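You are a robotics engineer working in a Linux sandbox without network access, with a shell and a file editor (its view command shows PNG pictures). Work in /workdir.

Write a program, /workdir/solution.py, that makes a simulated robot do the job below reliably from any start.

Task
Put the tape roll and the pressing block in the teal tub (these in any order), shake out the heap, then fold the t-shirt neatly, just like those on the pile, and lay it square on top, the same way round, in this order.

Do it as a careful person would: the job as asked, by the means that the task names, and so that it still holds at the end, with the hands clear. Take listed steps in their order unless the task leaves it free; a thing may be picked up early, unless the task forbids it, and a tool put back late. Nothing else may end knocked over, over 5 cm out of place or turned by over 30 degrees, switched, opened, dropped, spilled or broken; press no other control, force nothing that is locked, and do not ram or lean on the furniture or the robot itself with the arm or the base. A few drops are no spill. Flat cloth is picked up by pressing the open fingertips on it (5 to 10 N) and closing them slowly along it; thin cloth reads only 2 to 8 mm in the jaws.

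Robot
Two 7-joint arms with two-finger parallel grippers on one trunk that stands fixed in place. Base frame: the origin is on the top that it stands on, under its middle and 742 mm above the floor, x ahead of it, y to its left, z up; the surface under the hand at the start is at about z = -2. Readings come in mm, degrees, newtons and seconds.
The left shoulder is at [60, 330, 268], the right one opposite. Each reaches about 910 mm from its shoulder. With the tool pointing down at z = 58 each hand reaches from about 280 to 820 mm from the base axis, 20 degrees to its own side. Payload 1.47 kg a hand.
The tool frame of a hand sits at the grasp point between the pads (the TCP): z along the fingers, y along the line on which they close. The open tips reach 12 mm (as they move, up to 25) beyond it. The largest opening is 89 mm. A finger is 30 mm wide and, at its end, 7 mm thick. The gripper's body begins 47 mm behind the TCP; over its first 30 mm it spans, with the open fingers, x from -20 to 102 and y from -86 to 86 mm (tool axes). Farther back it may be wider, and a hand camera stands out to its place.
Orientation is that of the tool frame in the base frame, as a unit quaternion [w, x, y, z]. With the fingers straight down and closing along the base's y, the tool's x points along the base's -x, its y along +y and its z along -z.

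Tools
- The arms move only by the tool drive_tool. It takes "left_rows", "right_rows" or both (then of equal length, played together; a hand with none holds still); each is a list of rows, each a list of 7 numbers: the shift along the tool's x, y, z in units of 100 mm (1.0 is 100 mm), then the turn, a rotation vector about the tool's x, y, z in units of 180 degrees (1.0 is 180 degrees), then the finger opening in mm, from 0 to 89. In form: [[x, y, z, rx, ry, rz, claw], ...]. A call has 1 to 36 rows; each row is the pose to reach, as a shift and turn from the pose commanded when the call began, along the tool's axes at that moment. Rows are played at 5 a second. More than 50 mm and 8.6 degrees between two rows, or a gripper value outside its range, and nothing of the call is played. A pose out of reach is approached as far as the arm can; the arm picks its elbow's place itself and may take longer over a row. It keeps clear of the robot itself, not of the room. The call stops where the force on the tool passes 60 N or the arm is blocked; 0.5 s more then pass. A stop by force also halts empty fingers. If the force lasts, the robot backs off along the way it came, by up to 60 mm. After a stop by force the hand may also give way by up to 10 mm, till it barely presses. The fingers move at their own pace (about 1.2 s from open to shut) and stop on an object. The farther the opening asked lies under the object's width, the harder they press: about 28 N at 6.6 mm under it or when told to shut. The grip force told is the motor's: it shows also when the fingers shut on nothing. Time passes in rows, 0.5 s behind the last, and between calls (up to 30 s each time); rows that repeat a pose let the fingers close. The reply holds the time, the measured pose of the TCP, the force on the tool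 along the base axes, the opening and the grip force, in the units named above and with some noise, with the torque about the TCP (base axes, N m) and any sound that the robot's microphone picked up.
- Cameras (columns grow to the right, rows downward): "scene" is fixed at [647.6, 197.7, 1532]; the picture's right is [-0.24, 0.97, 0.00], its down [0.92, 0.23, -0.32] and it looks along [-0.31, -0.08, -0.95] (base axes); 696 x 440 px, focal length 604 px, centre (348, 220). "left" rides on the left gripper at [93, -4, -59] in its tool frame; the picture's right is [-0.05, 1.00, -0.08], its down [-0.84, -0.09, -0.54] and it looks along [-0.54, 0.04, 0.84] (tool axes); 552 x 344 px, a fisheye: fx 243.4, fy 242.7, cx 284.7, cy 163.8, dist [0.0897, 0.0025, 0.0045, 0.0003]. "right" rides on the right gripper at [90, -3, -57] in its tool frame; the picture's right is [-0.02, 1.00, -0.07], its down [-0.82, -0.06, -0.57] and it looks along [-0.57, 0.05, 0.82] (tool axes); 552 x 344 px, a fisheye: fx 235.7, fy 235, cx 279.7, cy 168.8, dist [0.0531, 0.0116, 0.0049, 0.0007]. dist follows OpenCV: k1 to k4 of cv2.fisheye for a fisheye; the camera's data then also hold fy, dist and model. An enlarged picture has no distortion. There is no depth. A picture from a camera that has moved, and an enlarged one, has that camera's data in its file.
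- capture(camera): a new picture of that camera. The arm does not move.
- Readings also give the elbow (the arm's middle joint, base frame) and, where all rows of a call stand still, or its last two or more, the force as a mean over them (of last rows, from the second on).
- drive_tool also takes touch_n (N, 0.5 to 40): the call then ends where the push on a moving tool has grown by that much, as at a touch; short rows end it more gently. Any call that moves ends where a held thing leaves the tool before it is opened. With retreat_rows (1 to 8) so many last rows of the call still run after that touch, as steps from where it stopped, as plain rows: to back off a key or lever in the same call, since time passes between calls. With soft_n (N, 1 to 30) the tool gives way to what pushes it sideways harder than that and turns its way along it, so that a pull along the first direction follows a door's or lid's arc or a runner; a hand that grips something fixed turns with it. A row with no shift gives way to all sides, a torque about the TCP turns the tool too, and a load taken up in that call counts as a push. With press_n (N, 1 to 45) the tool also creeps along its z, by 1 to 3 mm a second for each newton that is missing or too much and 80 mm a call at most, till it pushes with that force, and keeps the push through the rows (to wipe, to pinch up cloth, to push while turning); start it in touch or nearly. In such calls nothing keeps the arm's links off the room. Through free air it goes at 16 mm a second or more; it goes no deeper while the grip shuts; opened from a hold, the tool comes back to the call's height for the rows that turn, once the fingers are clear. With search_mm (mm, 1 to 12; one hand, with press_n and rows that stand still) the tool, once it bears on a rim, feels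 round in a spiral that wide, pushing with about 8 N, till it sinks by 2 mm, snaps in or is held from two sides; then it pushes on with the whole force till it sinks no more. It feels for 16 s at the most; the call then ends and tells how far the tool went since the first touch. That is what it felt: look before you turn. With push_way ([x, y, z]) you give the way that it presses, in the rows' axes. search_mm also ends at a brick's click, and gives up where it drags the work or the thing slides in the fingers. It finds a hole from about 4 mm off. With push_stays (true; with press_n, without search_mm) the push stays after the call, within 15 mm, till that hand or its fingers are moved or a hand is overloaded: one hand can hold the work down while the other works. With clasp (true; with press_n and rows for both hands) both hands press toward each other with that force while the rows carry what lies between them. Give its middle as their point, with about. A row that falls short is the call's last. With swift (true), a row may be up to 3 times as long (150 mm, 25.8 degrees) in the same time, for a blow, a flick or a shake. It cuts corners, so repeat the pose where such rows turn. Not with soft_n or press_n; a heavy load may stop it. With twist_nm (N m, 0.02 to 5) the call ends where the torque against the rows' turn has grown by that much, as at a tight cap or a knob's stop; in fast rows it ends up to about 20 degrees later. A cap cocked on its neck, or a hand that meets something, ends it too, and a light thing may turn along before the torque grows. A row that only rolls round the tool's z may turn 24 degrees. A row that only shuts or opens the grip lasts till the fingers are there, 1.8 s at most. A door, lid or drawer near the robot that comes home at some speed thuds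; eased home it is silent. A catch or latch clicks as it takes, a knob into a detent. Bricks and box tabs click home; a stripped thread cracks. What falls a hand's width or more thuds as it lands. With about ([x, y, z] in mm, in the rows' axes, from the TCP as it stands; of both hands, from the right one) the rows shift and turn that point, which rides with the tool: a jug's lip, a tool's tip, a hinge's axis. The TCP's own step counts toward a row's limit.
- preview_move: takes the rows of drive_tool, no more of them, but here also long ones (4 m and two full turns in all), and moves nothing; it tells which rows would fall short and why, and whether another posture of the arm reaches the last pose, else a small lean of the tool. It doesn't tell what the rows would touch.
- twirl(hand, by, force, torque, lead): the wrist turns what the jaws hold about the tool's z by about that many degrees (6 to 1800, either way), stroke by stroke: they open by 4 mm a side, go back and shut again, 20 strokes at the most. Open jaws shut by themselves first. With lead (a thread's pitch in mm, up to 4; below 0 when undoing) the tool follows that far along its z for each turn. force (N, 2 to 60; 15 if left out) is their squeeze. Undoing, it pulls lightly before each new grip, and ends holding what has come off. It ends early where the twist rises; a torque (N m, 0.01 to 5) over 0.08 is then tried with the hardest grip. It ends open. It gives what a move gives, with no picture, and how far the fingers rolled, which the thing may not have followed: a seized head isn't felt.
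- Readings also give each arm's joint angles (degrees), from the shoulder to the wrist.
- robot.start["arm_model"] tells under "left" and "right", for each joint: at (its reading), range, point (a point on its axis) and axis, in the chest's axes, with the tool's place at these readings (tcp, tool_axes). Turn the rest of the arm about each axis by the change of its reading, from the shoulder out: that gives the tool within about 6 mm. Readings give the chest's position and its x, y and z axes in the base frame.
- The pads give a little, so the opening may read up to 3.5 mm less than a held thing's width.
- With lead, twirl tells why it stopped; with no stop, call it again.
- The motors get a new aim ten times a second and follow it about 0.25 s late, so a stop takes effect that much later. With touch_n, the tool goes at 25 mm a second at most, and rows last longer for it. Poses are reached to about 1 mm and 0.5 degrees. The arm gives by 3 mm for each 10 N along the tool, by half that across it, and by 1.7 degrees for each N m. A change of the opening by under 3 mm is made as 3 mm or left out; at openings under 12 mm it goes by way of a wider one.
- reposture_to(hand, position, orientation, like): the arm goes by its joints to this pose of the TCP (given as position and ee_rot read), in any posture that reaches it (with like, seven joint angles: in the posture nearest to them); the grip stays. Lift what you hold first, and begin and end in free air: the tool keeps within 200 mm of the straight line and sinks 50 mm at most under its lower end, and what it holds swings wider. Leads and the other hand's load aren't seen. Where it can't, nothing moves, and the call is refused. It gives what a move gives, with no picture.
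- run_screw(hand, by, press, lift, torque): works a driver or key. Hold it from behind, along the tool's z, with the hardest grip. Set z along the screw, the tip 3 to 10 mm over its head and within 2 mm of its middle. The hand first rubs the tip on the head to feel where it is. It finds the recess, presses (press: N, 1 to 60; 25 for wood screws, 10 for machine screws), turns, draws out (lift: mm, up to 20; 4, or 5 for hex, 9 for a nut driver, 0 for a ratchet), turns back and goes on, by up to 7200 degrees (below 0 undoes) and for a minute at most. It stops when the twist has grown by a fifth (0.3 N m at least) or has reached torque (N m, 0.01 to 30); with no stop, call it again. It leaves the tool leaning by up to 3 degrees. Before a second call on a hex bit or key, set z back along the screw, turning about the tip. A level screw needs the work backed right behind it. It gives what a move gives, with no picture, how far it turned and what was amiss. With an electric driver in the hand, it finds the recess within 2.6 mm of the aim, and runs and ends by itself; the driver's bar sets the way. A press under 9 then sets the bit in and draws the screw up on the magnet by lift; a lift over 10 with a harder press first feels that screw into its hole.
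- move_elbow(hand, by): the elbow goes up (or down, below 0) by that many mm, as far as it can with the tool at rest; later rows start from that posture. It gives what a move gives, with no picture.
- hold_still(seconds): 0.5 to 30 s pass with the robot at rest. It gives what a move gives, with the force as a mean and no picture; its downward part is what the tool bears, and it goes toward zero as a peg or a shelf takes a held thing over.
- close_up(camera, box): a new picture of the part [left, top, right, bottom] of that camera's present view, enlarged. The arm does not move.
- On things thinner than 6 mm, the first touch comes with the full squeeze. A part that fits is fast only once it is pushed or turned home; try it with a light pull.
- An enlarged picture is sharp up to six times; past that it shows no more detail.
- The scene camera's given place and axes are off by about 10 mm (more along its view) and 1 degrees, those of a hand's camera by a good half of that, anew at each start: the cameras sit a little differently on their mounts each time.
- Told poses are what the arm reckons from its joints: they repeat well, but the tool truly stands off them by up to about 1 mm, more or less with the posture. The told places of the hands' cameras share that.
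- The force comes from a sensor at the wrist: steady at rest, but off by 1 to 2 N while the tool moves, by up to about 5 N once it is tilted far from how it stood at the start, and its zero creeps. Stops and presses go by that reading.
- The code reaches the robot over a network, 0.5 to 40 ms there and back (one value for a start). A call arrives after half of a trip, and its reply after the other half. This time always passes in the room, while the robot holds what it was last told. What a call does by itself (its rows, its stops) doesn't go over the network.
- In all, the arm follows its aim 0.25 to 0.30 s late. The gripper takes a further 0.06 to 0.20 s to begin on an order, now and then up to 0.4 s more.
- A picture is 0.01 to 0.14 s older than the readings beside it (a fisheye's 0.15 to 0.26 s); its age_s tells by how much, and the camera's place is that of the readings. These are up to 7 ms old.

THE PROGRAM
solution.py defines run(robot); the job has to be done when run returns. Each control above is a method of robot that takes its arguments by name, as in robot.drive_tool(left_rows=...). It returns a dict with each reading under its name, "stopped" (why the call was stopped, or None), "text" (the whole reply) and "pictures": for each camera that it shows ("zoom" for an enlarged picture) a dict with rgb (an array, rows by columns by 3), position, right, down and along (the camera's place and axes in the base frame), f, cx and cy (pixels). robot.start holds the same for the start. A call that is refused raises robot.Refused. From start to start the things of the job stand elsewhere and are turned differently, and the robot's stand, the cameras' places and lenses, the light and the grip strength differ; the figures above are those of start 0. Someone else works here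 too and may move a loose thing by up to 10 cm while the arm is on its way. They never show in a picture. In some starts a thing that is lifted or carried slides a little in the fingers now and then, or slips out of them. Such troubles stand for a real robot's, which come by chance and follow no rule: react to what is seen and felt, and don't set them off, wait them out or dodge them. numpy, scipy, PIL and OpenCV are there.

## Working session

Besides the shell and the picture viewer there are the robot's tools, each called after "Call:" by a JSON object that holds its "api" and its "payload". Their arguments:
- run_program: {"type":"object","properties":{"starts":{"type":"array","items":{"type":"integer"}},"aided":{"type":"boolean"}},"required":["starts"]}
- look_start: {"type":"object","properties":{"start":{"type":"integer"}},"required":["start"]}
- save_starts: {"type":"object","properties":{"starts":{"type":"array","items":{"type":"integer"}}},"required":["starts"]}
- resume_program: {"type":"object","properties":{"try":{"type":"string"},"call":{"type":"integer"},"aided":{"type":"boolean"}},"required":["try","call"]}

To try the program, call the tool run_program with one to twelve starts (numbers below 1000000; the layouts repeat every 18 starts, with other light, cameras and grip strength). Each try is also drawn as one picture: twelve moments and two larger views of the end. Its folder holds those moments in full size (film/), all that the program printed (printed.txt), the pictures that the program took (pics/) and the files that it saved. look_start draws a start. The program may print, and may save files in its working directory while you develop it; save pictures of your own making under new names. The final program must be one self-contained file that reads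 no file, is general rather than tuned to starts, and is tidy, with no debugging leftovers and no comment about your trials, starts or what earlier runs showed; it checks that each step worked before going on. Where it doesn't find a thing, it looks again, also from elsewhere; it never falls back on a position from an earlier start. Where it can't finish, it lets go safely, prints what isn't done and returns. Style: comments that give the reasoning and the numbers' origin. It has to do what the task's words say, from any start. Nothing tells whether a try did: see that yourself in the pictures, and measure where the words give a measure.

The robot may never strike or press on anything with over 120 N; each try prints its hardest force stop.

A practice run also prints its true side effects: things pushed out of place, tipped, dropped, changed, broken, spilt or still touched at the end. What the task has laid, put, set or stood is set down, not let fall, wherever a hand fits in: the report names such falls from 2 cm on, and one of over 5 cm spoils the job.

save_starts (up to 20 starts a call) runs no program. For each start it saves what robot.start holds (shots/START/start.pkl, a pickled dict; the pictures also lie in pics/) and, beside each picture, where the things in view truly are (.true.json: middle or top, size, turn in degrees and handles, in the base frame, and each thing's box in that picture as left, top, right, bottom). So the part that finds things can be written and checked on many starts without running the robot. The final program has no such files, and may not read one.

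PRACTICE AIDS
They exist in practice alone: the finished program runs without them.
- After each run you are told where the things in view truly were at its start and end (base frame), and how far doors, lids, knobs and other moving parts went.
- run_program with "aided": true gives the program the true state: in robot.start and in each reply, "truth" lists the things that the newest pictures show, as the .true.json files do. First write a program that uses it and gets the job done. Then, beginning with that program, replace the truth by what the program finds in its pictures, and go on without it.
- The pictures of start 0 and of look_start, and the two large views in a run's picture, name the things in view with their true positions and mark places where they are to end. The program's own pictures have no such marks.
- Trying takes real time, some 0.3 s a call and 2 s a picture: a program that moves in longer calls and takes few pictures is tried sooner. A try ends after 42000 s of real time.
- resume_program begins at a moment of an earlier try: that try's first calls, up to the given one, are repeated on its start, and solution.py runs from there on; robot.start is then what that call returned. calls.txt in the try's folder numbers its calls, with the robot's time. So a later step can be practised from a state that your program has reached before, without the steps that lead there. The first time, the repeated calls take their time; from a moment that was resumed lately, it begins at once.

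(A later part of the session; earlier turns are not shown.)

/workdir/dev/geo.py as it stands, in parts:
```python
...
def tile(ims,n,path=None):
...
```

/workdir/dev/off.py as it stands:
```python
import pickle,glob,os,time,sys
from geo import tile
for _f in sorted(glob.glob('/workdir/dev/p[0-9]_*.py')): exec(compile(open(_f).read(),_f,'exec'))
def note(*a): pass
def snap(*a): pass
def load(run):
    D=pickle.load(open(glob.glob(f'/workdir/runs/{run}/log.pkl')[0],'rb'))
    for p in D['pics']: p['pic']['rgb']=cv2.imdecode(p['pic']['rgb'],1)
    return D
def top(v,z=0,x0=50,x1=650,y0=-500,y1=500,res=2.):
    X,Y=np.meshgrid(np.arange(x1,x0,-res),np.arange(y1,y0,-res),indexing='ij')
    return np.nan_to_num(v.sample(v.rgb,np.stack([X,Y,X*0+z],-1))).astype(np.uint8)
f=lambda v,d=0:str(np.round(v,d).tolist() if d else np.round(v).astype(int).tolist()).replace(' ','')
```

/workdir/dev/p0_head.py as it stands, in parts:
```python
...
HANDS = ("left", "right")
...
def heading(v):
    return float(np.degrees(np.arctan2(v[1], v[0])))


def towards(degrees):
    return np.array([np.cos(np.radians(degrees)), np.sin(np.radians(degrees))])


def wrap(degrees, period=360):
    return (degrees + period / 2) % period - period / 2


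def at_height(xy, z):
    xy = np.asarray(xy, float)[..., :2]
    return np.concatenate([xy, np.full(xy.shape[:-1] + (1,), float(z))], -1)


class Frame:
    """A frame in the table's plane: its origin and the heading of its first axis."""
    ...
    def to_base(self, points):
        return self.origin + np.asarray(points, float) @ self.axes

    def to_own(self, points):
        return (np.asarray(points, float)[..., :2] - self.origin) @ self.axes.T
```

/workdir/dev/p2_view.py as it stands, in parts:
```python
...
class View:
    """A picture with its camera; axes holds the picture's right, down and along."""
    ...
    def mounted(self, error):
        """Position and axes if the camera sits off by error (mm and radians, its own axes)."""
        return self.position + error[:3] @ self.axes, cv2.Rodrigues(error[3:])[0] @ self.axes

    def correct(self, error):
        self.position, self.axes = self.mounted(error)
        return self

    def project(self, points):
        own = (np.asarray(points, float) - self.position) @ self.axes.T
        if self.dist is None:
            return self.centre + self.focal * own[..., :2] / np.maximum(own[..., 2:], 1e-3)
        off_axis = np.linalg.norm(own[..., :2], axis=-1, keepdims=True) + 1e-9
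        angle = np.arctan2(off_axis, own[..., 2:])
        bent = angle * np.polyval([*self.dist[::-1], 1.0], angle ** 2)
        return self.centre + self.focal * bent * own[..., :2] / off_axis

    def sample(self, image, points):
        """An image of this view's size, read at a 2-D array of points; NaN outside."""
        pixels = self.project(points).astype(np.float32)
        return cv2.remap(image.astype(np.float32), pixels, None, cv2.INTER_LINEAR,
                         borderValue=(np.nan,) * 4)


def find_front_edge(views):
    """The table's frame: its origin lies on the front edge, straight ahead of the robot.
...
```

View /tmp/a.png

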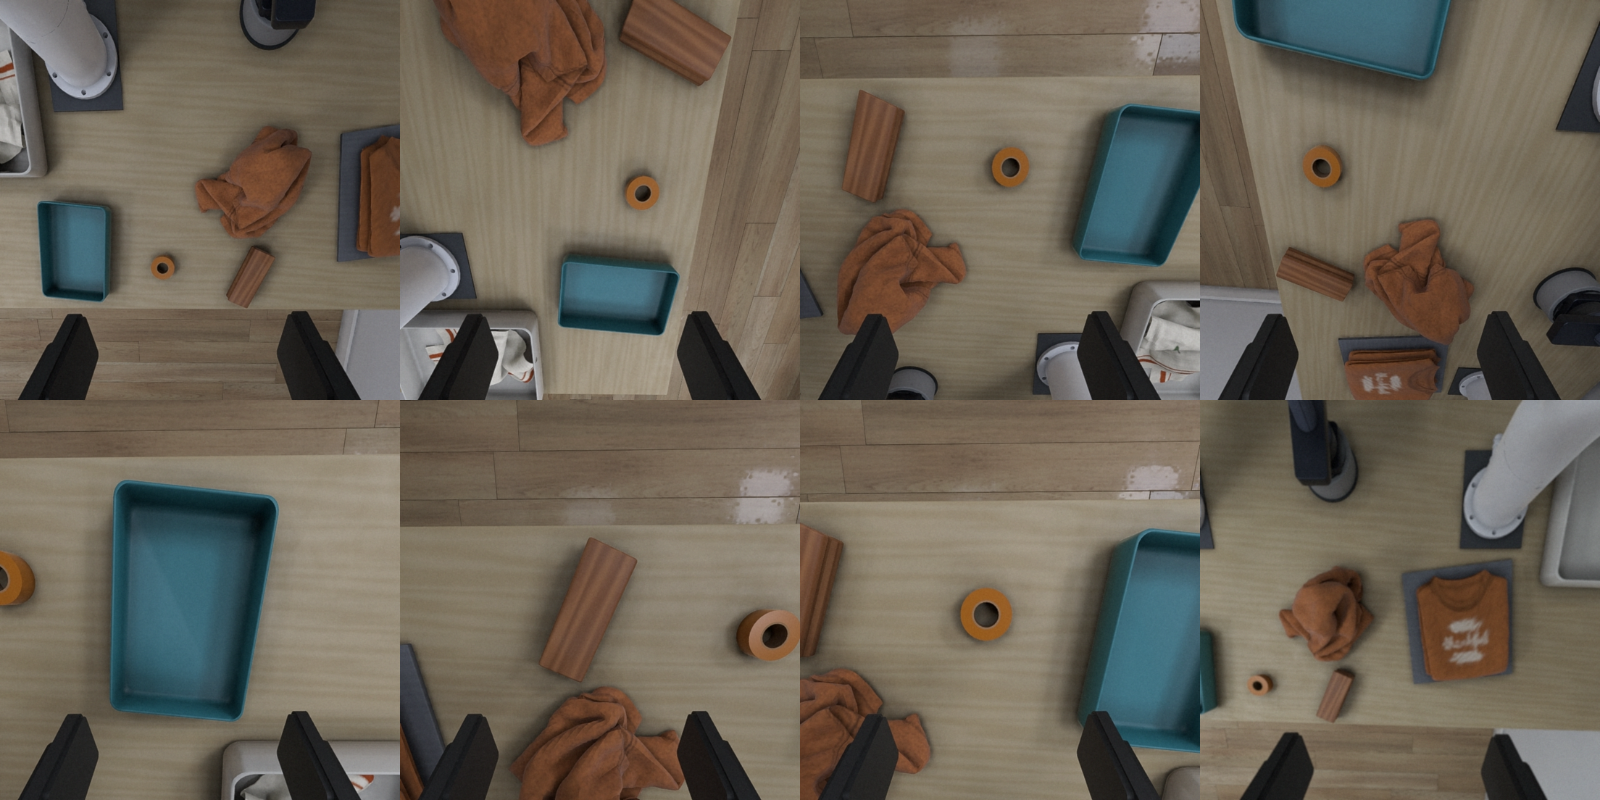

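```bash
cd /workdir/dev; cat >> p2_view.py <<'E'
def grid(frame, first, second, step):
    """Points of the table's plane, step mm apart, over these ranges of a frame's axes."""
    own = np.meshgrid(np.arange(*first, step), np.arange(*second, step), indexing="ij")
    return frame.to_base(np.stack(own, -1))


def mount_errors(shots, table):
    """How each hand's camera sits off its stated mount, from (hand, view) pairs.

    Features are matched between views from above; with the right mounts, the
    two rays to a feature meet.
    """
    plane = at_height(grid(table, (-560, 0), (-520, 520), 1.3), 20)
    sift, features = cv2.SIFT_create(1500, contrastThreshold=0.008), []
    for hand, view in shots:
        grey = view.sample(view.log.mean(-1), plane)
        usable = ndimage.binary_erosion(np.isfinite(grey), iterations=6)
        grey = np.nan_to_num(128 + 90 * (grey - np.nanmedian(grey)), nan=128)
        keys, looks = sift.detectAndCompute(np.clip(grey, 0, 255).astype(np.uint8),
                                            usable.astype(np.uint8))
        places = table.to_base(np.array([k.pt[::-1] for k in keys]) * 1.3 + [-560, -520])
        features.append((places, looks, (at_height(places, 20) - view.position) @ view.axes.T))
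    pairs, matcher = [], cv2.BFMatcher()
    for a, (places_a, looks_a, rays_a) in enumerate(features):
        for b, (places_b, looks_b, rays_b) in enumerate(features[:a]):
            near = np.linalg.norm(places_a[:, None] - places_b, axis=2) < 70
            found = [(m[0].queryIdx, m[0].trainIdx)
                     for m in matcher.knnMatch(looks_a, looks_b, 2, near.astype(np.uint8))
                     if len(m) == 2 and m[0].distance < min(0.7 * m[1].distance, 230)]
            if found:
                i, j = np.array(found).T
                pairs.append((a, b, rays_a[i], rays_b[j]))
    spread = np.array([4, 4, 5, 0.01, 0.01, 0.01])      # the stated errors of the mounts

    def misses(scaled):
        errors = dict(zip(HANDS, scaled.reshape(2, 6) * spread))
        cameras = [view.mounted(errors[hand]) for hand, view in shots]
        parts = [0.5 * scaled]
        for a, b, rays_a, rays_b in pairs:
            across = np.cross(rays_a @ cameras[a][1], rays_b @ cameras[b][1])
            parts.append(across @ (cameras[a][0] - cameras[b][0]) / np.linalg.norm(across, axis=1))
        return np.concatenate(parts)

    scaled = np.zeros(12)
    for tolerance in (5.0, 2.0, 0.8):
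        scaled = least_squares(misses, scaled, loss="cauchy", f_scale=tolerance).x
    note('calib', len(misses(scaled)), int((abs(misses(scaled))<1.5).sum()), float(np.median(abs(misses(scaled)))), scaled)  #dev
    return dict(zip(HANDS, scaled.reshape(2, 6) * spread))


E
cat > t_cal.py <<'E'
import off; from off import *
off.note=lambda *a:print(a[1],a[2],round(a[3],2),f(a[4],1),end=' ')
ims=[]
for s in [0,1,2,3,4,5,6,7,8,10,14,17]:
    D=load(f'008_start{s}'); table=find_front_edge([View(p) for p in D['start']['pictures'].values()])
    shots=[(p['cam'],View(p['pic'])) for p in D['pics'][:16:2]]
    t=time.time(); E=mount_errors(shots,table); print(round(time.time()-t,1))
    T=D['pics'][0]['things']['tape roll']; c=np.array(T['centre']); z=T['foot_top_z'][1]
    for k in (0,2,6,10,14,1,3,7):
        p=D['pics'][k]; v=View(p['pic']).correct(E[p['cam']])
        o=top(v,z,c[0]-36,c[0]+36,c[1]-36,c[1]+36,.75).copy(); cv2.circle(o,(48,48),int(T['size'][0]/1.5),(0,255,255)); ims.append(o)
tile(ims,16,'/tmp/a.png')
E
python3 t_cal.py
```

```text
1258 896 0.51 [-0.6,0.4,0.1,0.2,-0.0,0.1,0.2,0.4,0.4,-0.1,-0.3,1.3] 1.1
1341 908 0.74 [1.0,1.1,0.8,-0.5,-0.2,-2.1,-0.5,0.0,1.1,0.1,0.4,-0.9] 1.3
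1368 825 0.93 [-0.3,-0.5,1.0,0.2,-0.6,0.5,0.5,0.3,0.6,0.6,-0.0,0.6] 1.2
1463 1006 0.5 [-1.2,0.4,-0.3,-0.1,-1.0,-0.8,0.4,-0.5,2.8,0.1,-0.1,-0.1] 1.1
1220 722 0.97 [-0.4,-0.1,-1.4,-0.4,0.8,0.9,0.4,-0.8,-1.4,0.4,-1.6,0.4] 1.4
1381 886 0.71 [0.1,0.1,0.4,0.4,-0.5,-0.4,1.2,-0.8,1.9,0.9,-0.1,0.6] 1.2
993 653 0.71 [0.2,-0.3,-0.0,-1.1,-0.8,-0.6,0.5,1.2,1.2,-0.2,-0.4,0.6] 1.2
1205 650 1.25 [0.7,-0.5,-0.1,0.2,0.1,0.8,0.8,-0.3,-0.9,0.6,1.1,1.0] 1.3
918 586 0.83 [0.2,1.1,0.3,0.1,0.2,-1.0,-0.2,-0.5,-1.1,0.6,0.5,-0.1] 1.1
1465 953 0.69 [-0.4,-0.3,-1.2,-0.1,-0.2,0.7,0.2,-0.6,1.4,-0.6,0.5,0.4] 1.4
1083 677 0.84 [-0.5,-0.3,-1.1,-0.2,-0.7,-0.9,-0.2,-1.4,-0.5,-0.6,0.0,-1.4] 1.0
1253 814 0.72 [0.0,-1.2,-0.3,-1.3,-0.6,0.0,-1.7,-0.0,-0.3,-1.0,0.4,-0.3] 1.4
```

View /tmp/a.png

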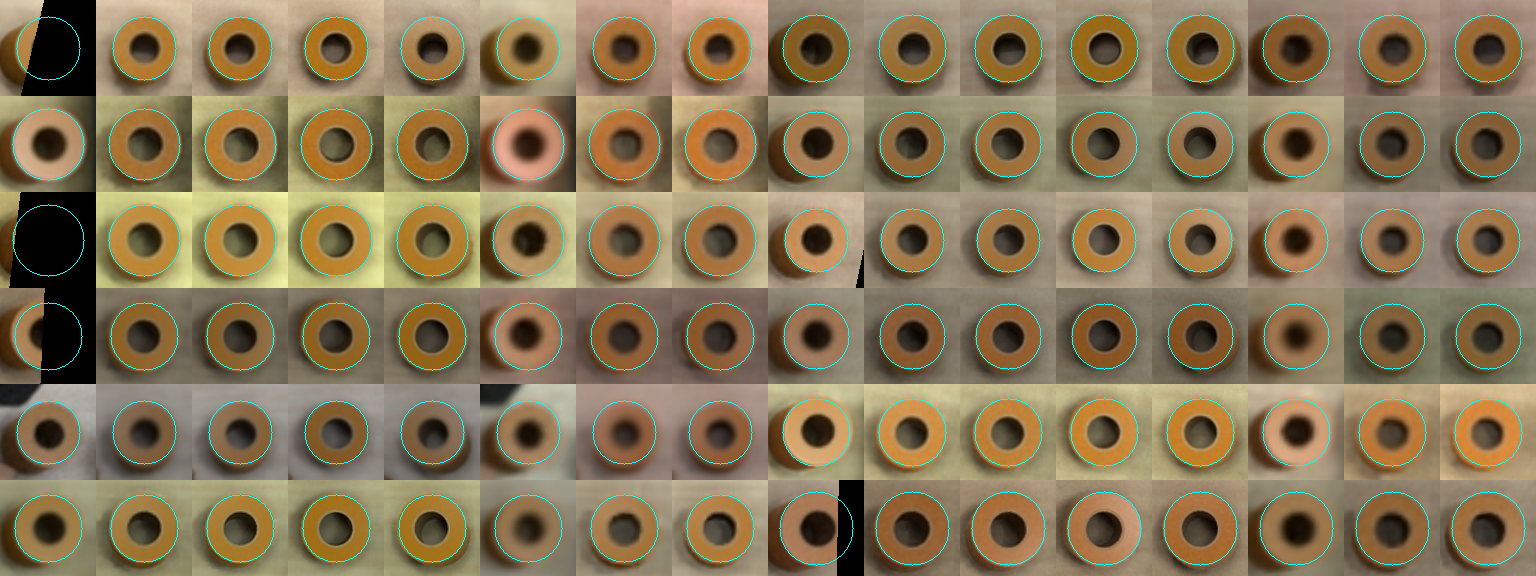

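```bash
cd /workdir/dev; cat > p3_things.py <<'E'
# ---------------------------------------------------------------- the rigid things and the pile
#
# Sizes are the things' usual ones in mm; the fits find what they are this time.

BLOCK_SIZE, BLOCK_HEIGHT = (116.0, 44.0), 36.0
TAPE_HEIGHT = 20.0
TUB_HEIGHT, TUB_WALL, TUB_FLOOR = 41.0, 6.0, 4.0     # the wall counts the rim's lip
PILE_HEIGHT = 46.0                                   # a board and two folded shirts
# How much redder than the table, as log(red / green): about half of each thing's contrast.
CLOTH_RED, BLOCK_RED, TUB_RED = 0.14, 0.07, -0.3


class Box(Frame):
    """A thing with a rectangular footprint; its length lies along the first axis."""

    def __init__(self, origin, angle, size, height):
        super().__init__(origin, angle)
        self.size, self.height = np.array(size, float), height

    def corners(self, margin=0.0):
        return self.to_base([[1, 1], [-1, 1], [-1, -1], [1, -1]] * (self.size / 2 + margin))

    def solid(self, foot, margin=0.0):
        return np.vstack([at_height(self.corners(margin), z) for z in (foot, foot + self.height)])

    def distance(self, points):
        """How far points lie outside the footprint (below 0: inside)."""
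        return (np.abs(self.to_own(points)) - self.size / 2).max(-1)


def box_round(points, height):
    origin, size, angle = cv2.minAreaRect(np.asarray(points, np.float32))
    if size[0] < size[1]:
        size, angle = size[::-1], angle + 90
    return Box(origin, wrap(angle, 180), size, height)


def disc(radius):
    return cv2.getStructuringElement(cv2.MORPH_ELLIPSE, (2 * int(radius) + 1,) * 2)


def opened(mask, radius):
    return cv2.morphologyEx(mask.astype(np.uint8), cv2.MORPH_OPEN, disc(radius)) > 0


def closed(mask, radius):
    mask = cv2.morphologyEx(mask.astype(np.uint8), cv2.MORPH_CLOSE, disc(radius))
    return ndimage.binary_fill_holes(mask)


def blobs(mask, least=1):
    """The connected parts of a mask, the largest first."""
    labels, _ = ndimage.label(mask)
    areas = np.bincount(labels.ravel())[1:]
    return [labels == k + 1 for k in np.argsort(-areas) if areas[k] >= least]


def border(mask, plane):
    """The points of a plane's grid that outline a mask, in order."""
    lines, _ = cv2.findContours(mask.astype(np.uint8), cv2.RETR_EXTERNAL, cv2.CHAIN_APPROX_NONE)
    if not lines:
        return np.zeros((0, 2))
    columns, rows = np.vstack(lines)[:, 0].T
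    return plane[rows, columns]


def redness(views, plane, z):
    """What all views that see a point agree on: the weakest of their contrasts."""
    each = np.array([view.sample(view.red, at_height(plane, z)) for view in views])
    weakest = np.nan_to_num(np.abs(each), nan=9).argmin(0)
    return np.nan_to_num(np.take_along_axis(each, weakest[None], 0)[0])


def fit_box(view, guess, foot, level):
    """Refine a box so that its silhouette runs where the view's redness passes level."""
    half, top = guess.size / 2 + 40, foot + guess.height
    plane = grid(guess, (-half[0], half[0]), (-half[1], half[1]), 0.7)
    red = view.sample(view.red, at_height(plane, top))
    mask = closed(opened(red / level > 1, 2), 2)
    seen = ndimage.binary_erosion(np.isfinite(red), iterations=4)
    points = plane[mask & ~ndimage.binary_erosion(mask) & seen]
    points = points[np.abs(guess.distance(points)) < 22]
    if len(points) < guess.size.sum():
        return None

    def misses(values):
        rays = Box(values[:2], values[2], values[3:], guess.height).solid(foot) - view.position
        shadow = view.position[:2] + rays[:, :2] * (top - view.position[2]) / rays[:, 2:]
        normals = towards(values[2] + np.arange(0, 360, 10)).T
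        return (points @ normals.T - (shadow @ normals.T).max(0)).max(1)

    values = np.r_[guess.origin, guess.angle, guess.size]
    for tolerance in (4.0, 1.0):
        values = least_squares(misses, values, loss="cauchy", f_scale=tolerance).x
    # Half of the circumference has to be there, and about the size that was expected.
    if (np.abs(misses(values)) < 2).sum() * 0.7 < values[3:].sum() \
            or np.abs(values[3:] - guess.size).max() > 25:
        return None
    return Box(values[:2], values[2], values[3:], guess.height)


def find_tub(views, plane, foot):
    """The large teal patch."""
    teal = closed(opened(redness(views, plane, foot + TUB_HEIGHT) < TUB_RED, 1), 6)
    for part in blobs(teal, 2000):
        tub = box_round(plane[part], TUB_HEIGHT)
        if 160 < tub.size[0] < 250 and 110 < tub.size[1] < 190:
            return tub
    return None


def find_block(views, plane, foot):
    """A reddish bar of the block's size with none of that colour beside it (2 mm grid)."""
    red = np.clip(redness(views, plane, foot + BLOCK_HEIGHT) / (2 * BLOCK_RED), 0, 1)
    offsets = plane[:81, :81] - plane[40, 40]
    best = (0.45, None)
    for angle in range(-90, 90, 6):
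        along, across = np.moveaxis(Frame([0, 0], angle).to_own(offsets), -1, 0)
        parts = [(abs(along) < 52) & (abs(across) < 17), (abs(abs(along) - 73) < 6) & (abs(across) < 17),
                 (abs(along) < 52) & (abs(across - 33) < 5), (abs(along) < 52) & (abs(across + 33) < 5)]
        inside, ends, left, right = (
            cv2.filter2D(red, -1, (part / part.sum()).astype(np.float32)) for part in parts)
        score = inside - 0.3 * ends - 0.3 * (left + right) - 0.3 * np.maximum(left, right)
        if score.max() > best[0]:
            centre = plane[np.unravel_index(score.argmax(), score.shape)]
            best = (score.max(), Box(centre, angle, BLOCK_SIZE, BLOCK_HEIGHT))
    note('block score', round(float(best[0]),2))  #dev
    return best[1]


def find_tape(views, plane, foot):
    """The middle of a ring with a dark hole.

    The glossy face may mirror a lamp and lose its colour, so the hole counts most.
    """
    top, spokes = foot + TAPE_HEIGHT, towards(np.arange(0, 360, 30)).T
    view = views[-1]
    bright = view.log[..., 0]
    light = cv2.GaussianBlur(view.sample(bright, at_height(plane, top)), (0, 0), 0.7)
    red = np.clip(redness(views, plane, top), -0.05, 0.15)

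    def round_about(image, radius):
        return np.array([ndimage.shift(image, s * radius / 2, order=0, cval=np.nan) for s in spokes])

    hole = np.sort(round_about(light, 18) - round_about(light, 8), axis=0)[1]
    ring = round_about(red, 18).mean(0) - np.median(round_about(red, 38), axis=0)
    score = np.nan_to_num(np.minimum(hole, 0.4) + 3 * ring) * (hole > 0.05)
    score *= np.median(round_about(red, 18), axis=0) > 0
    note('tape score', round(float(score.max()),2))  #dev
    if score.max() < 0.5:
        return None
    centre = plane[np.unravel_index(score.argmax(), score.shape)]
    spokes, radii = towards(np.arange(0, 360, 10)).T, np.arange(5, 19, 0.25)
    for _ in range(3):
        profile = np.exp(view.sample(bright, at_height(centre + spokes[:, None] * radii[:, None], top)))
        rim = radii[np.nan_to_num(ndimage.gaussian_filter1d(profile, 2, order=1)).argmax(1)]
        circle = np.c_[spokes, np.ones(len(spokes))]
        centre = centre + least_squares(lambda v: circle @ v - rim, [0, 0, 12], loss="soft_l1").x[:2]
    return centre


def find_pile(views, plane, foot):
    """The patch of cloth that is a rectangle with a print on it."""
    cloth = opened(redness(views, plane, foot + PILE_HEIGHT) > CLOTH_RED, 1)
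    best = (0.84, None)
    for part in blobs(opened(closed(cloth, 2), 12), 6000):
        pile = box_round(plane[part], PILE_HEIGHT)
        filled = part.sum() * 4 / pile.size.prod() + min((part & ~cloth).sum() / part.sum(), 0.05)
        if filled > best[0] and pile.size[0] < 270:
            best = (filled, pile)
    return best[1]


def measure_pile(view, guess, foot):
    """The top shirt, seen from above, with the first axis from its collar to its fold."""
    plane = grid(guess, (-150, 150), (-135, 135), 1.0)
    parts = blobs(opened(closed(redness([view], plane, foot + PILE_HEIGHT) > CLOTH_RED, 2), 2), 20000)
    if not parts:
        return None
    pile = box_round(plane[parts[0]], PILE_HEIGHT)
    # The neckline and the sloping shoulders leave the collar's end of the rectangle emptier.
    along = pile.to_own(plane[parts[0]])[:, 0]
    end = pile.size[0] / 2 - 20
    if (along > end).sum() < (along < -end).sum():
        pile = Box(pile.origin, wrap(pile.angle + 180), pile.size, PILE_HEIGHT)
    return pile


E
python3 - <<'E'
s=open('p2_view.py').read()
s=s.replace('''    def project(self, points):''','''    def balance(self, table_points, expected=None):
        """Set red: how much redder than the table each pixel is (NaN where it is black).

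        Each camera has its own colour cast, so the table is measured in the picture.
        """
        ratio = self.log[..., 0] - self.log[..., 1]
        ratio[(self.log.max(-1) < np.log(22)) & (ratio < 0.25)] = np.nan
        wood = self.sample(ratio, table_points)
        wood = wood[np.isfinite(wood)]
        level = np.median(wood) if expected is None else expected
        for _ in range(3):
            alike = wood[np.abs(wood - level) < 0.05]
            level = np.median(alike) if len(alike) > 50 else level
        self.red, self.wood = ratio - level, level
        return self

    def project(self, points):''')
open('p2_view.py','w').write(s)
E
cat > t_obj.py <<'E'
import off; from off import *
off.note=lambda *a:print(a[1],end=' ') if 'score' in a[0] else 0
for s in [0,1,2,3,4,5,6,7,8,10,14,17]:
    D=load(f'008_start{s}'); table=find_front_edge([View(p) for p in D['start']['pictures'].values()])
    E=mount_errors([(p['cam'],View(p['pic'])) for p in D['pics'][:16:2]],table)
    T=D['pics'][0]['things']; z=T['tape roll']['foot_top_z'][0]
    tp=at_height(grid(table,(-600,-10),(-450,450),8),0); plane=grid(table,(-480,30),(-560,520),2)
    V=[View(p['pic']).correct(E[p['cam']]).balance(tp) for p in D['pics']]
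    print('\n',s,'wood',[f([100*v.wood for v in V[k:16:4]]) for k in range(4)])
    vs=[V[1],V[3]]
    tub=find_tub(vs,plane,z); bl=find_block(vs,plane,z); tape=find_tape([V[2]],plane,z); pile=find_pile(vs,plane,z)
    tub=fit_box(V[6],tub,z,TUB_RED) or fit_box(V[7],tub,z,TUB_RED); bl=fit_box(V[10],bl,z,BLOCK_RED); pile=measure_pile(V[9],pile,z)
    t=[t for t in D['start']['truth'] if t['name']=='teal tub' and 'top' in t][0]; print('tub',f(tub.origin-t['top'][:2]),f(wrap(tub.angle-t['yaw']+90,180)),f(tub.size-t['size'][::-1]),end=' ')
    t=T['pressing block']; print('block',bl and (f(bl.origin-t['centre'][:2]),f(wrap(bl.angle-t['yaw'],180)),f(bl.size-t['size'][:2])),end=' ')
    print('tape',f(tape-T['tape roll']['centre'][:2]),end=' '); t=T['folded orange t-shirt']; c=np.array(t['corners']); print('pile',f(pile.origin-t['centre'][:2]),f(pile.angle),f(heading(c[2]-c[3])-90),f(pile.size),end='')
E
python3 t_obj.py
```

```text
 0 wood ['[11,11,12,11]', '[8,8,8,8]', '[12,12,13,13]', '[21,21,22,21]']
0.88 0.9 tub [-1,0] 0 [8,1] block ('[-1,0]', '-1', '[1,-2]') tape [0,0] pile [4,-4] 8 8 [211,183]
 1 wood ['[11,12,12,11]', '[15,15,15,14]', '[9,9,10,10]', '[18,17,18,18]']
0.77 0.89 tub [-2,-1] 0 [9,4] block ('[-6,-1]', '0', '[-2,10]') tape [-1,-1] pile [7,-6] 79 80 [217,182]
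 2 wood ['[5,5,5,5]', '[17,18,17,17]', '[4,4,4,4]', '[13,12,13,13]']
0.93 0.85 tub [-1,-3] 0 [11,6] block ('[1,1]', '-1', '[0,-1]') tape [1,-1] pile [4,-7] 8 8 [215,192]
 3 wood ['[8,8,8,8]', '[9,9,9,9]', '[5,5,5,5]', '[9,9,9,9]']
0.94 0.89 tub [1,-2] 0 [10,4] block ('[0,0]', '0', '[1,0]') tape [1,1] pile [5,-2] 2 1 [216,183]
 4 wood ['[8,8,9,8]', '[2,2,2,2]', '[0,0,0,0]', '[7,7,7,7]']
0.98 0.85 tub [0,-2] 0 [7,0] block ('[0,0]', '0', '[-1,-1]') tape [1,0] pile [8,-4] 27 26 [214,186]
 5 wood ['[13,14,14,13]', '[14,16,15,15]', '[10,9,10,10]', '[12,11,12,12]']
0.92 0.89 tub [-1,-1] 0 [10,3] block ('[0,0]', '0', '[-2,-1]') tape [0,0] pile [1,-5] -73 24 [213,179]
 6 wood ['[15,15,15,15]', '[19,20,19,19]', '[8,8,8,9]', '[19,18,19,19]']
0.74 0.88 tub [0,-1] 0 [11,5] block ('[-1,1]', '-1', '[1,0]') tape [0,1] pile [4,-5] 15 14 [212,182]
 7 wood ['[7,7,7,6]', '[10,11,10,10]', '[8,7,8,8]', '[0,0,0,0]']
0.91 0.87 tub [0,-2] 0 [11,5] block ('[1,-1]', '0', '[0,-2]') tape [0,0] pile [7,-5] 9 8 [216,186]
 8 wood ['[4,5,5,4]', '[1,2,2,1]', '[4,4,4,5]', '[15,14,15,15]']
0.87 0.87 tub [0,-2] 0 [9,4] block ('[0,-1]', '0', '[-1,0]') tape [0,0] pile [7,-5] 22 22 [212,185]
 10 wood ['[5,5,5,5]', '[9,10,9,9]', '[6,6,6,6]', '[14,13,14,14]']
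0.93 0.87 tub [-1,0] 0 [8,2] block ('[-2,-1]', '0', '[4,0]') tape [-1,1] pile [6,-3] -15 81 [213,180]
 14 wood ['[3,3,3,2]', '[5,6,5,5]', '[3,3,3,3]', '[8,8,8,9]']
0.95 0.88 tub [0,-1] 0 [10,5] block ('[0,0]', '0', '[-1,-1]') tape [-1,0] pile [6,-4] 16 16 [213,185]
 17 wood ['[11,12,12,12]', '[7,8,7,7]', '[13,13,13,13]', '[11,11,11,11]']
0.9 0.87 tub [-2,-1] 0 [10,4] block ('[-1,2]', '0', '[2,0]') tape [0,0] pile [4,-3] 1 1 [216,187]
```

```bash
cd /workdir/dev && ls -la . ../runs && cat p0_head.py p1_motion.py
```

```text
.:
total 112
drwxr-xr-x 2 agent agent  4096 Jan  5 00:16 .
drwxr-xr-x 7 agent agent  4096 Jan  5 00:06 ..
-rw-r--r-- 1 agent agent  1395 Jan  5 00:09 col.py
-rw-r--r-- 1 agent agent  2571 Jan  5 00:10 devlog.py
-rw-r--r-- 1 agent agent  1567 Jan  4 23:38 e1.py
-rw-r--r-- 1 agent agent  1348 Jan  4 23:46 e2.py
-rw-r--r-- 1 agent agent  2251 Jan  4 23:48 e3.py
-rw-r--r-- 1 agent agent  1617 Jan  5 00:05 e4.py
-rw-r--r-- 1 agent agent  1579 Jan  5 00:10 e5.py
-rw-r--r-- 1 agent agent  1687 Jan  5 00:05 edge.py
-rw-r--r-- 1 agent agent   359 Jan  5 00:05 edges.json
-rw-r--r-- 1 agent agent  1413 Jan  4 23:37 geo.py
-rw-r--r-- 1 agent agent  1103 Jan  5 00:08 kin.py
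-rw-r--r-- 1 agent agent  4288 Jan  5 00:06 lib0.py
-rw-r--r-- 1 agent agent   679 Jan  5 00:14 off.py
-rw-r--r-- 1 agent agent  1442 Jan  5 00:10 p0_head.py
-rw-r--r-- 1 agent agent 10991 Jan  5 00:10 p1_motion.py
-rw-r--r-- 1 agent agent  6605 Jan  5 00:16 p2_view.py
-rw-r--r-- 1 agent agent  8369 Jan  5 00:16 p3_things.py
-rw-r--r-- 1 agent agent   898 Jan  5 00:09 sw.py
-rw-r--r-- 1 agent agent   734 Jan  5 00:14 t_cal.py
-rw-r--r-- 1 agent agent  1464 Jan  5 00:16 t_obj.py

../runs:
total 88
drwxr-xr-x 22 agent agent 4096 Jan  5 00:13 .
drwxr-xr-x  7 agent agent 4096 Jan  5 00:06 ..
drwxr-xr-x  4 agent agent 4096 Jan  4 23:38 002_start0
drwxr-xr-x  4 agent agent 4096 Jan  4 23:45 003_start0
drwxr-xr-x  4 agent agent 4096 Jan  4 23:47 004_start0
drwxr-xr-x  4 agent agent 4096 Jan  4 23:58 005_start1
drwxr-xr-x  4 agent agent 4096 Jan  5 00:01 005_start3
drwxr-xr-x  4 agent agent 4096 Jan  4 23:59 005_start8
drwxr-xr-x  4 agent agent 4096 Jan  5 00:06 006_start2
drwxr-xr-x  4 agent agent 4096 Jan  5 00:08 007_start2
drwxr-xr-x  4 agent agent 4096 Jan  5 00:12 008_start0
drwxr-xr-x  4 agent agent 4096 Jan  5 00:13 008_start1
drwxr-xr-x  4 agent agent 4096 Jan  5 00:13 008_start10
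drwxr-xr-x  4 agent agent 4096 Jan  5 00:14 008_start14
drwxr-xr-x  4 agent agent 4096 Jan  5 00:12 008_start17
drwxr-xr-x  4 agent agent 4096 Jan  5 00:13 008_start2
drwxr-xr-x  4 agent agent 4096 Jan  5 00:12 008_start3
drwxr-xr-x  4 agent agent 4096 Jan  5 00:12 008_start4
drwxr-xr-x  4 agent agent 4096 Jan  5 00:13 008_start5
drwxr-xr-x  4 agent agent 4096 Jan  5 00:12 008_start6
drwxr-xr-x  4 agent agent 4096 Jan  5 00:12 008_start7
drwxr-xr-x  4 agent agent 4096 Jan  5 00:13 008_start8
"""Clear the table into the tub, shake out the t-shirt, fold it and stack it."""
import cv2
import numpy as np
from scipy import ndimage
from scipy.optimize import least_squares, minimize
from scipy.spatial import cKDTree
from scipy.spatial.transform import Rotation

HANDS = ("left", "right")
SIDE = {"left": 1, "right": -1}
OTHER = {"left": "right", "right": "left"}


class Trouble(Exception):
    """A step did not work; the caller looks again or gives up."""


def unit(v):
    return np.asarray(v, float) / (np.linalg.norm(v) + 1e-9)


def heading(v):
    return float(np.degrees(np.arctan2(v[1], v[0])))


def towards(degrees):
    return np.array([np.cos(np.radians(degrees)), np.sin(np.radians(degrees))])


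def wrap(degrees, period=360):
    return (degrees + period / 2) % period - period / 2


def at_height(xy, z):
    xy = np.asarray(xy, float)[..., :2]
    return np.concatenate([xy, np.full(xy.shape[:-1] + (1,), float(z))], -1)


class Frame:
    """A frame in the table's plane: its origin and the heading of its first axis."""

    def __init__(self, origin, angle):
        self.origin, self.angle = np.array(origin[:2], float), float(angle)
        self.axes = np.array([towards(angle), towards(angle + 90)])

    def to_base(self, points):
        return self.origin + np.asarray(points, float) @ self.axes

    def to_own(self, points):
        return (np.asarray(points, float)[..., :2] - self.origin) @ self.axes.T


# ---------------------------------------------------------------- motion
#
# A hand's state is [x, y, z, yaw, lean_x, lean_y, opening].  At yaw 0 the jaws
# close along y and the camera is on the robot's side; the lean is the way that
# the fingers point off the vertical, in degrees.

FINGERS_DOWN = Rotation.from_matrix(np.diag([-1.0, 1.0, -1.0]))
ROW_MM, ROW_DEGREES, CALL_ROWS = 46.0, 7.6, 36    # a little under drive_tool's limits
OPEN = 89.0
ELBOW_RADIUS = 95.0     # the elbow's housing round the joint's point, and some air
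SIDE_WALL_Y = 640.0     # the table's left end, and the wall on it, is never nearer


def tip_reach(opening):
    """How far the fingertips stand beyond the TCP.

    The fingers swing on parallel links; with links of 55 mm this gives the
    stated 12 mm when open and 25 mm at the most.
    """
    return float(np.sqrt(55.0 ** 2 - (35.5 - (OPEN - opening) / 2) ** 2) - 30.0)


def tool_rotation(state):
    lean = Rotation.from_rotvec([state[5], -state[4], 0.0], degrees=True)
    return lean * Rotation.from_euler("z", state[3], degrees=True) * FINGERS_DOWN


def to(xy=None, z=None, yaw=None, lean=None, grip=None):
    """A goal for one hand; what is left out (NaN) stays as it is."""
    goal = np.full(7, np.nan)
    for part, value in ((slice(0, 2), xy), (2, z), (3, yaw), (slice(4, 6), lean), (6, grip)):
        if value is not None:
            goal[part] = value
    return goal


class Arm:
    """One arm's kinematics, to foresee where a path takes the elbow."""

    def __init__(self, model, chest):
        self.zero = np.radians(model["at"])
        self.limits = np.radians(model["range"]) + np.radians([2.0, -2.0])
        self.points = np.array(model["point"]) + chest
        self.axes = np.array([unit(a) for a in model["axis"]])
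        self.tcp = np.array(model["tcp"]) + chest
        self.tool = Rotation.from_matrix(np.array(model["tool_axes"]).T).as_matrix()

    def forward(self, joints):
        """TCP, tool axes, and each joint's point and axis."""
        turns = Rotation.from_rotvec(self.axes * (joints - self.zero)[:, None]).as_matrix()
        turn, shift, points, axes = np.eye(3), np.zeros(3), [], []
        for point, axis, own_turn in zip(self.points, self.axes, turns):
            points.append(turn @ point + shift)
            axes.append(turn @ axis)
            turn = turn @ own_turn
            shift = points[-1] - turn @ point
        return turn @ self.tcp + shift, turn @ self.tool, np.array(points), np.array(axes)

    def follow(self, joints, state, rounds=3):
        """The joints after a step to state by the least joint motion, as the robot does it."""
        goal = tool_rotation(state).as_matrix()
        for _ in range(rounds):
            tcp, tool, points, axes = self.forward(joints)
            jacobian = np.vstack([np.cross(axes, tcp - points).T / 1000, axes.T])
            error = np.r_[(state[:3] - tcp) / 1000, Rotation.from_matrix(goal @ tool.T).as_rotvec()]
            if np.abs(error).max() < 5e-4:
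                break
            step = jacobian.T @ np.linalg.solve(jacobian @ jacobian.T + 1e-5 * np.eye(6), error)
            joints = np.clip(joints + step, *self.limits.T)
        return joints

    def spheres(self, joints, opening):
        """Centres and radii that cover fingers, knuckles, body, camera, wrist and forearm."""
        tcp, tool, points, _ = self.forward(joints)
        finger, knuckle = opening / 2 + 6, opening / 4 + 34
        hand = np.array([[0, finger, 0, 18], [0, -finger, 0, 18], [0, knuckle, -60, 30],
                         [0, -knuckle, -60, 30], [0, 0, -115, 50], [0, 0, -180, 48],
                         [95, 0, -62, 26], [65, 0, -115, 24]], float)
        arm = [points[6], points[5], 0.67 * points[5] + 0.33 * points[3],
               0.33 * points[5] + 0.67 * points[3], points[3]]
        return np.vstack([tcp + hand[:, :3] @ tool.T, arm]), np.r_[hand[:, 3], 55, 80, 70, 70, 80]


class Mover:
    """Drives both hands along straight legs given in the base frame."""

    def __init__(self, robot, back_wall):
        self.robot, self.back_wall, self.reading = robot, back_wall, robot.start
        chest = np.array(robot.start["chest position"])
        self.arms = {h: Arm(robot.start["arm_model"][h], chest) for h in HANDS}
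        self.state = {h: np.r_[np.zeros(6), min(self.width(h), OPEN)] for h in HANDS}
        for hand in HANDS:
            self.settle(hand, self.state[hand])

    def width(self, hand):
        return self.reading[hand + "_gripper_width"]

    def force(self, hand):
        return np.array(self.reading[hand + "_contact_force"])

    def place(self, hand):
        return np.array(self.reading[hand + "_position"], float)

    def turn(self, hand):
        return Rotation.from_quat(np.roll(self.reading[hand + "_ee_rot"], -1))

    def joints(self, hand):
        return np.radians(self.reading[hand + "_joint angles"])

    def settle(self, hand, wanted):
        """Note the commanded state: the wanted one if it was reached, else the measured one."""
        state = wanted.copy()
        if np.linalg.norm(self.place(hand) - wanted[:3]) > 2.5:
            state[:3] = self.place(hand)
        turn = self.turn(hand)
        if np.degrees((turn * tool_rotation(wanted).inv()).magnitude()) > 1.0:
            fingers = turn.apply([0, 0, 1.0])
            state[4:6] = unit(fingers[:2]) * np.degrees(np.arccos(np.clip(-fingers[2], -1, 1)))
            state[3] -= (tool_rotation(state).inv() * turn).as_rotvec(degrees=True)[2]
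        self.state[hand] = state

    def lay_out(self, legs, stride=1):
        """Cut legs into rows.

        A leg maps hands to goals, and may give "step" (mm a row), "rows" (their
        least number) and "ease" (the opening changes along the leg, not at once).
        """
        now, rows = dict(self.state), []
        for leg in legs:
            end = {h: np.where(np.isnan(leg[h]), now[h], leg[h]) if h in leg else now[h]
                   for h in HANDS}
            change = {h: end[h] - now[h] for h in HANDS}
            count = max(max(np.linalg.norm(c[:3]) / leg.get("step", ROW_MM * stride),
                            np.linalg.norm(c[3:6]) / (ROW_DEGREES * stride))
                        for c in change.values())
            count = max(int(np.ceil(count)), leg.get("rows", 1))
            for k in range(1, count + 1):
                row = {h: now[h] + change[h] * k / count for h in HANDS}
                if not leg.get("ease"):
                    for h in HANDS:
                        row[h][6] = end[h][6]
                rows.append(row)
            now = end
        return rows

    def objection(self, *legs):
        """Why these legs can't be driven safely, or None."""
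        joints = {h: self.joints(h) for h in HANDS}
        before = self.clearances(joints, self.state)
        for row in self.lay_out(legs):
            for hand, arm in self.arms.items():
                joints[hand] = arm.follow(joints[hand], row[hand])
                tcp, tool, _, _ = arm.forward(joints[hand])
                askew = np.abs(tool - tool_rotation(row[hand]).as_matrix()).max()
                if np.linalg.norm(tcp - row[hand][:3]) > 4 or askew > 0.02:
                    return f"the {hand} arm can't reach {row[hand][:4].round()}"
            for what, air in self.clearances(joints, row).items():
                if air < min(0.0, before[what] - 3):       # leaving a tight place is fine
                    return f"{what} too close at {[row[h][:4].round() for h in HANDS]}"
        return None

    def clearances(self, joints, row):
        (left, left_radii), (right, right_radii) = (
            self.arms[h].spheres(joints[h], row[h][6]) for h in HANDS)
        gaps = np.linalg.norm(left[:, None] - right, axis=2) - left_radii[:, None] - right_radii
        both, radii = np.vstack([left, right]), np.r_[left_radii, right_radii]
        # The post between the shoulders stands on a foot of 60 mm radius with a clamp on it.
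        post = np.hypot(both[:, 0], both[:, 1]) - radii - np.where(both[:, 2] - radii < 130, 65, 25)
        return {"arms": gaps.min(), "post": post.min(),
                "back wall": self.back_wall.to_own(both)[:, 0].min() - ELBOW_RADIUS,
                "side wall": SIDE_WALL_Y - self.back_wall.to_own(left)[:, 1].max() - ELBOW_RADIUS}

    def go(self, *legs, **options):
        """Drive the legs.  Returns whether a touch that was asked for ended them."""
        objection = self.objection(*legs)
        if objection:
            raise Trouble(objection)
        hands = [h for h in HANDS if any(h in leg for leg in legs)]
        rows = self.lay_out(legs, 3 if options.get("swift") else 1)
        for first in range(0, len(rows), CALL_ROWS):
            part = rows[first:first + CALL_ROWS]
            try:
                self.reading = self.robot.drive_tool(
                    **{h + "_rows": [self.tool_row(h, row[h]) for row in part] for h in hands},
                    **options)
            except self.robot.Refused as refusal:
                raise Trouble(f"move refused: {refusal}")
            for hand in hands:
                self.settle(hand, part[-1][hand])
            stopped = self.reading["stopped"]
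            if stopped and "touch_n" in options and "as was asked" in stopped:
                return True
            if stopped:
                raise Trouble(stopped)
            short = max(np.linalg.norm(self.place(h) - part[-1][h][:3]) for h in hands)
            if short > 20 and "press_n" not in options:
                raise Trouble(f"a move fell short by {short:.0f} mm")
        return False

    def tool_row(self, hand, state):
        back = tool_rotation(self.state[hand]).inv()
        shift = back.apply(state[:3] - self.state[hand][:3]) / 100
        turn = (back * tool_rotation(state)).as_rotvec() / np.pi
        return [float(v) for v in (*shift, *turn, np.clip(state[6], 0, OPEN))]

    def take_posture(self, hand, state):
        """Go to state with the elbow a little outward and the wrist free to roll inward.

        An upright elbow swings back into the wall when the hand comes near;
        one much farther out would meet the wall at the side.
        """
        arm, joints = self.arms[hand], np.radians([62, -27, -39, 119, -17, 83, -152])
        start = np.r_[arm.forward(joints)[0], np.zeros(4)]
        for share in np.linspace(0, 1, 12):
            joints = arm.follow(joints, start + (state - start) * share)
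        if np.abs(joints - self.joints(hand)).max() < np.radians(12):
            return
        try:
            self.reading = self.robot.reposture_to(
                hand=hand, position=state[:3].tolist(), like=np.degrees(joints).tolist(),
                orientation=np.roll(tool_rotation(state).as_quat(), 1).tolist())
        except self.robot.Refused as refusal:
            raise Trouble(f"change of posture refused: {refusal}")
        self.settle(hand, np.r_[state[:6], self.state[hand][6]])
```

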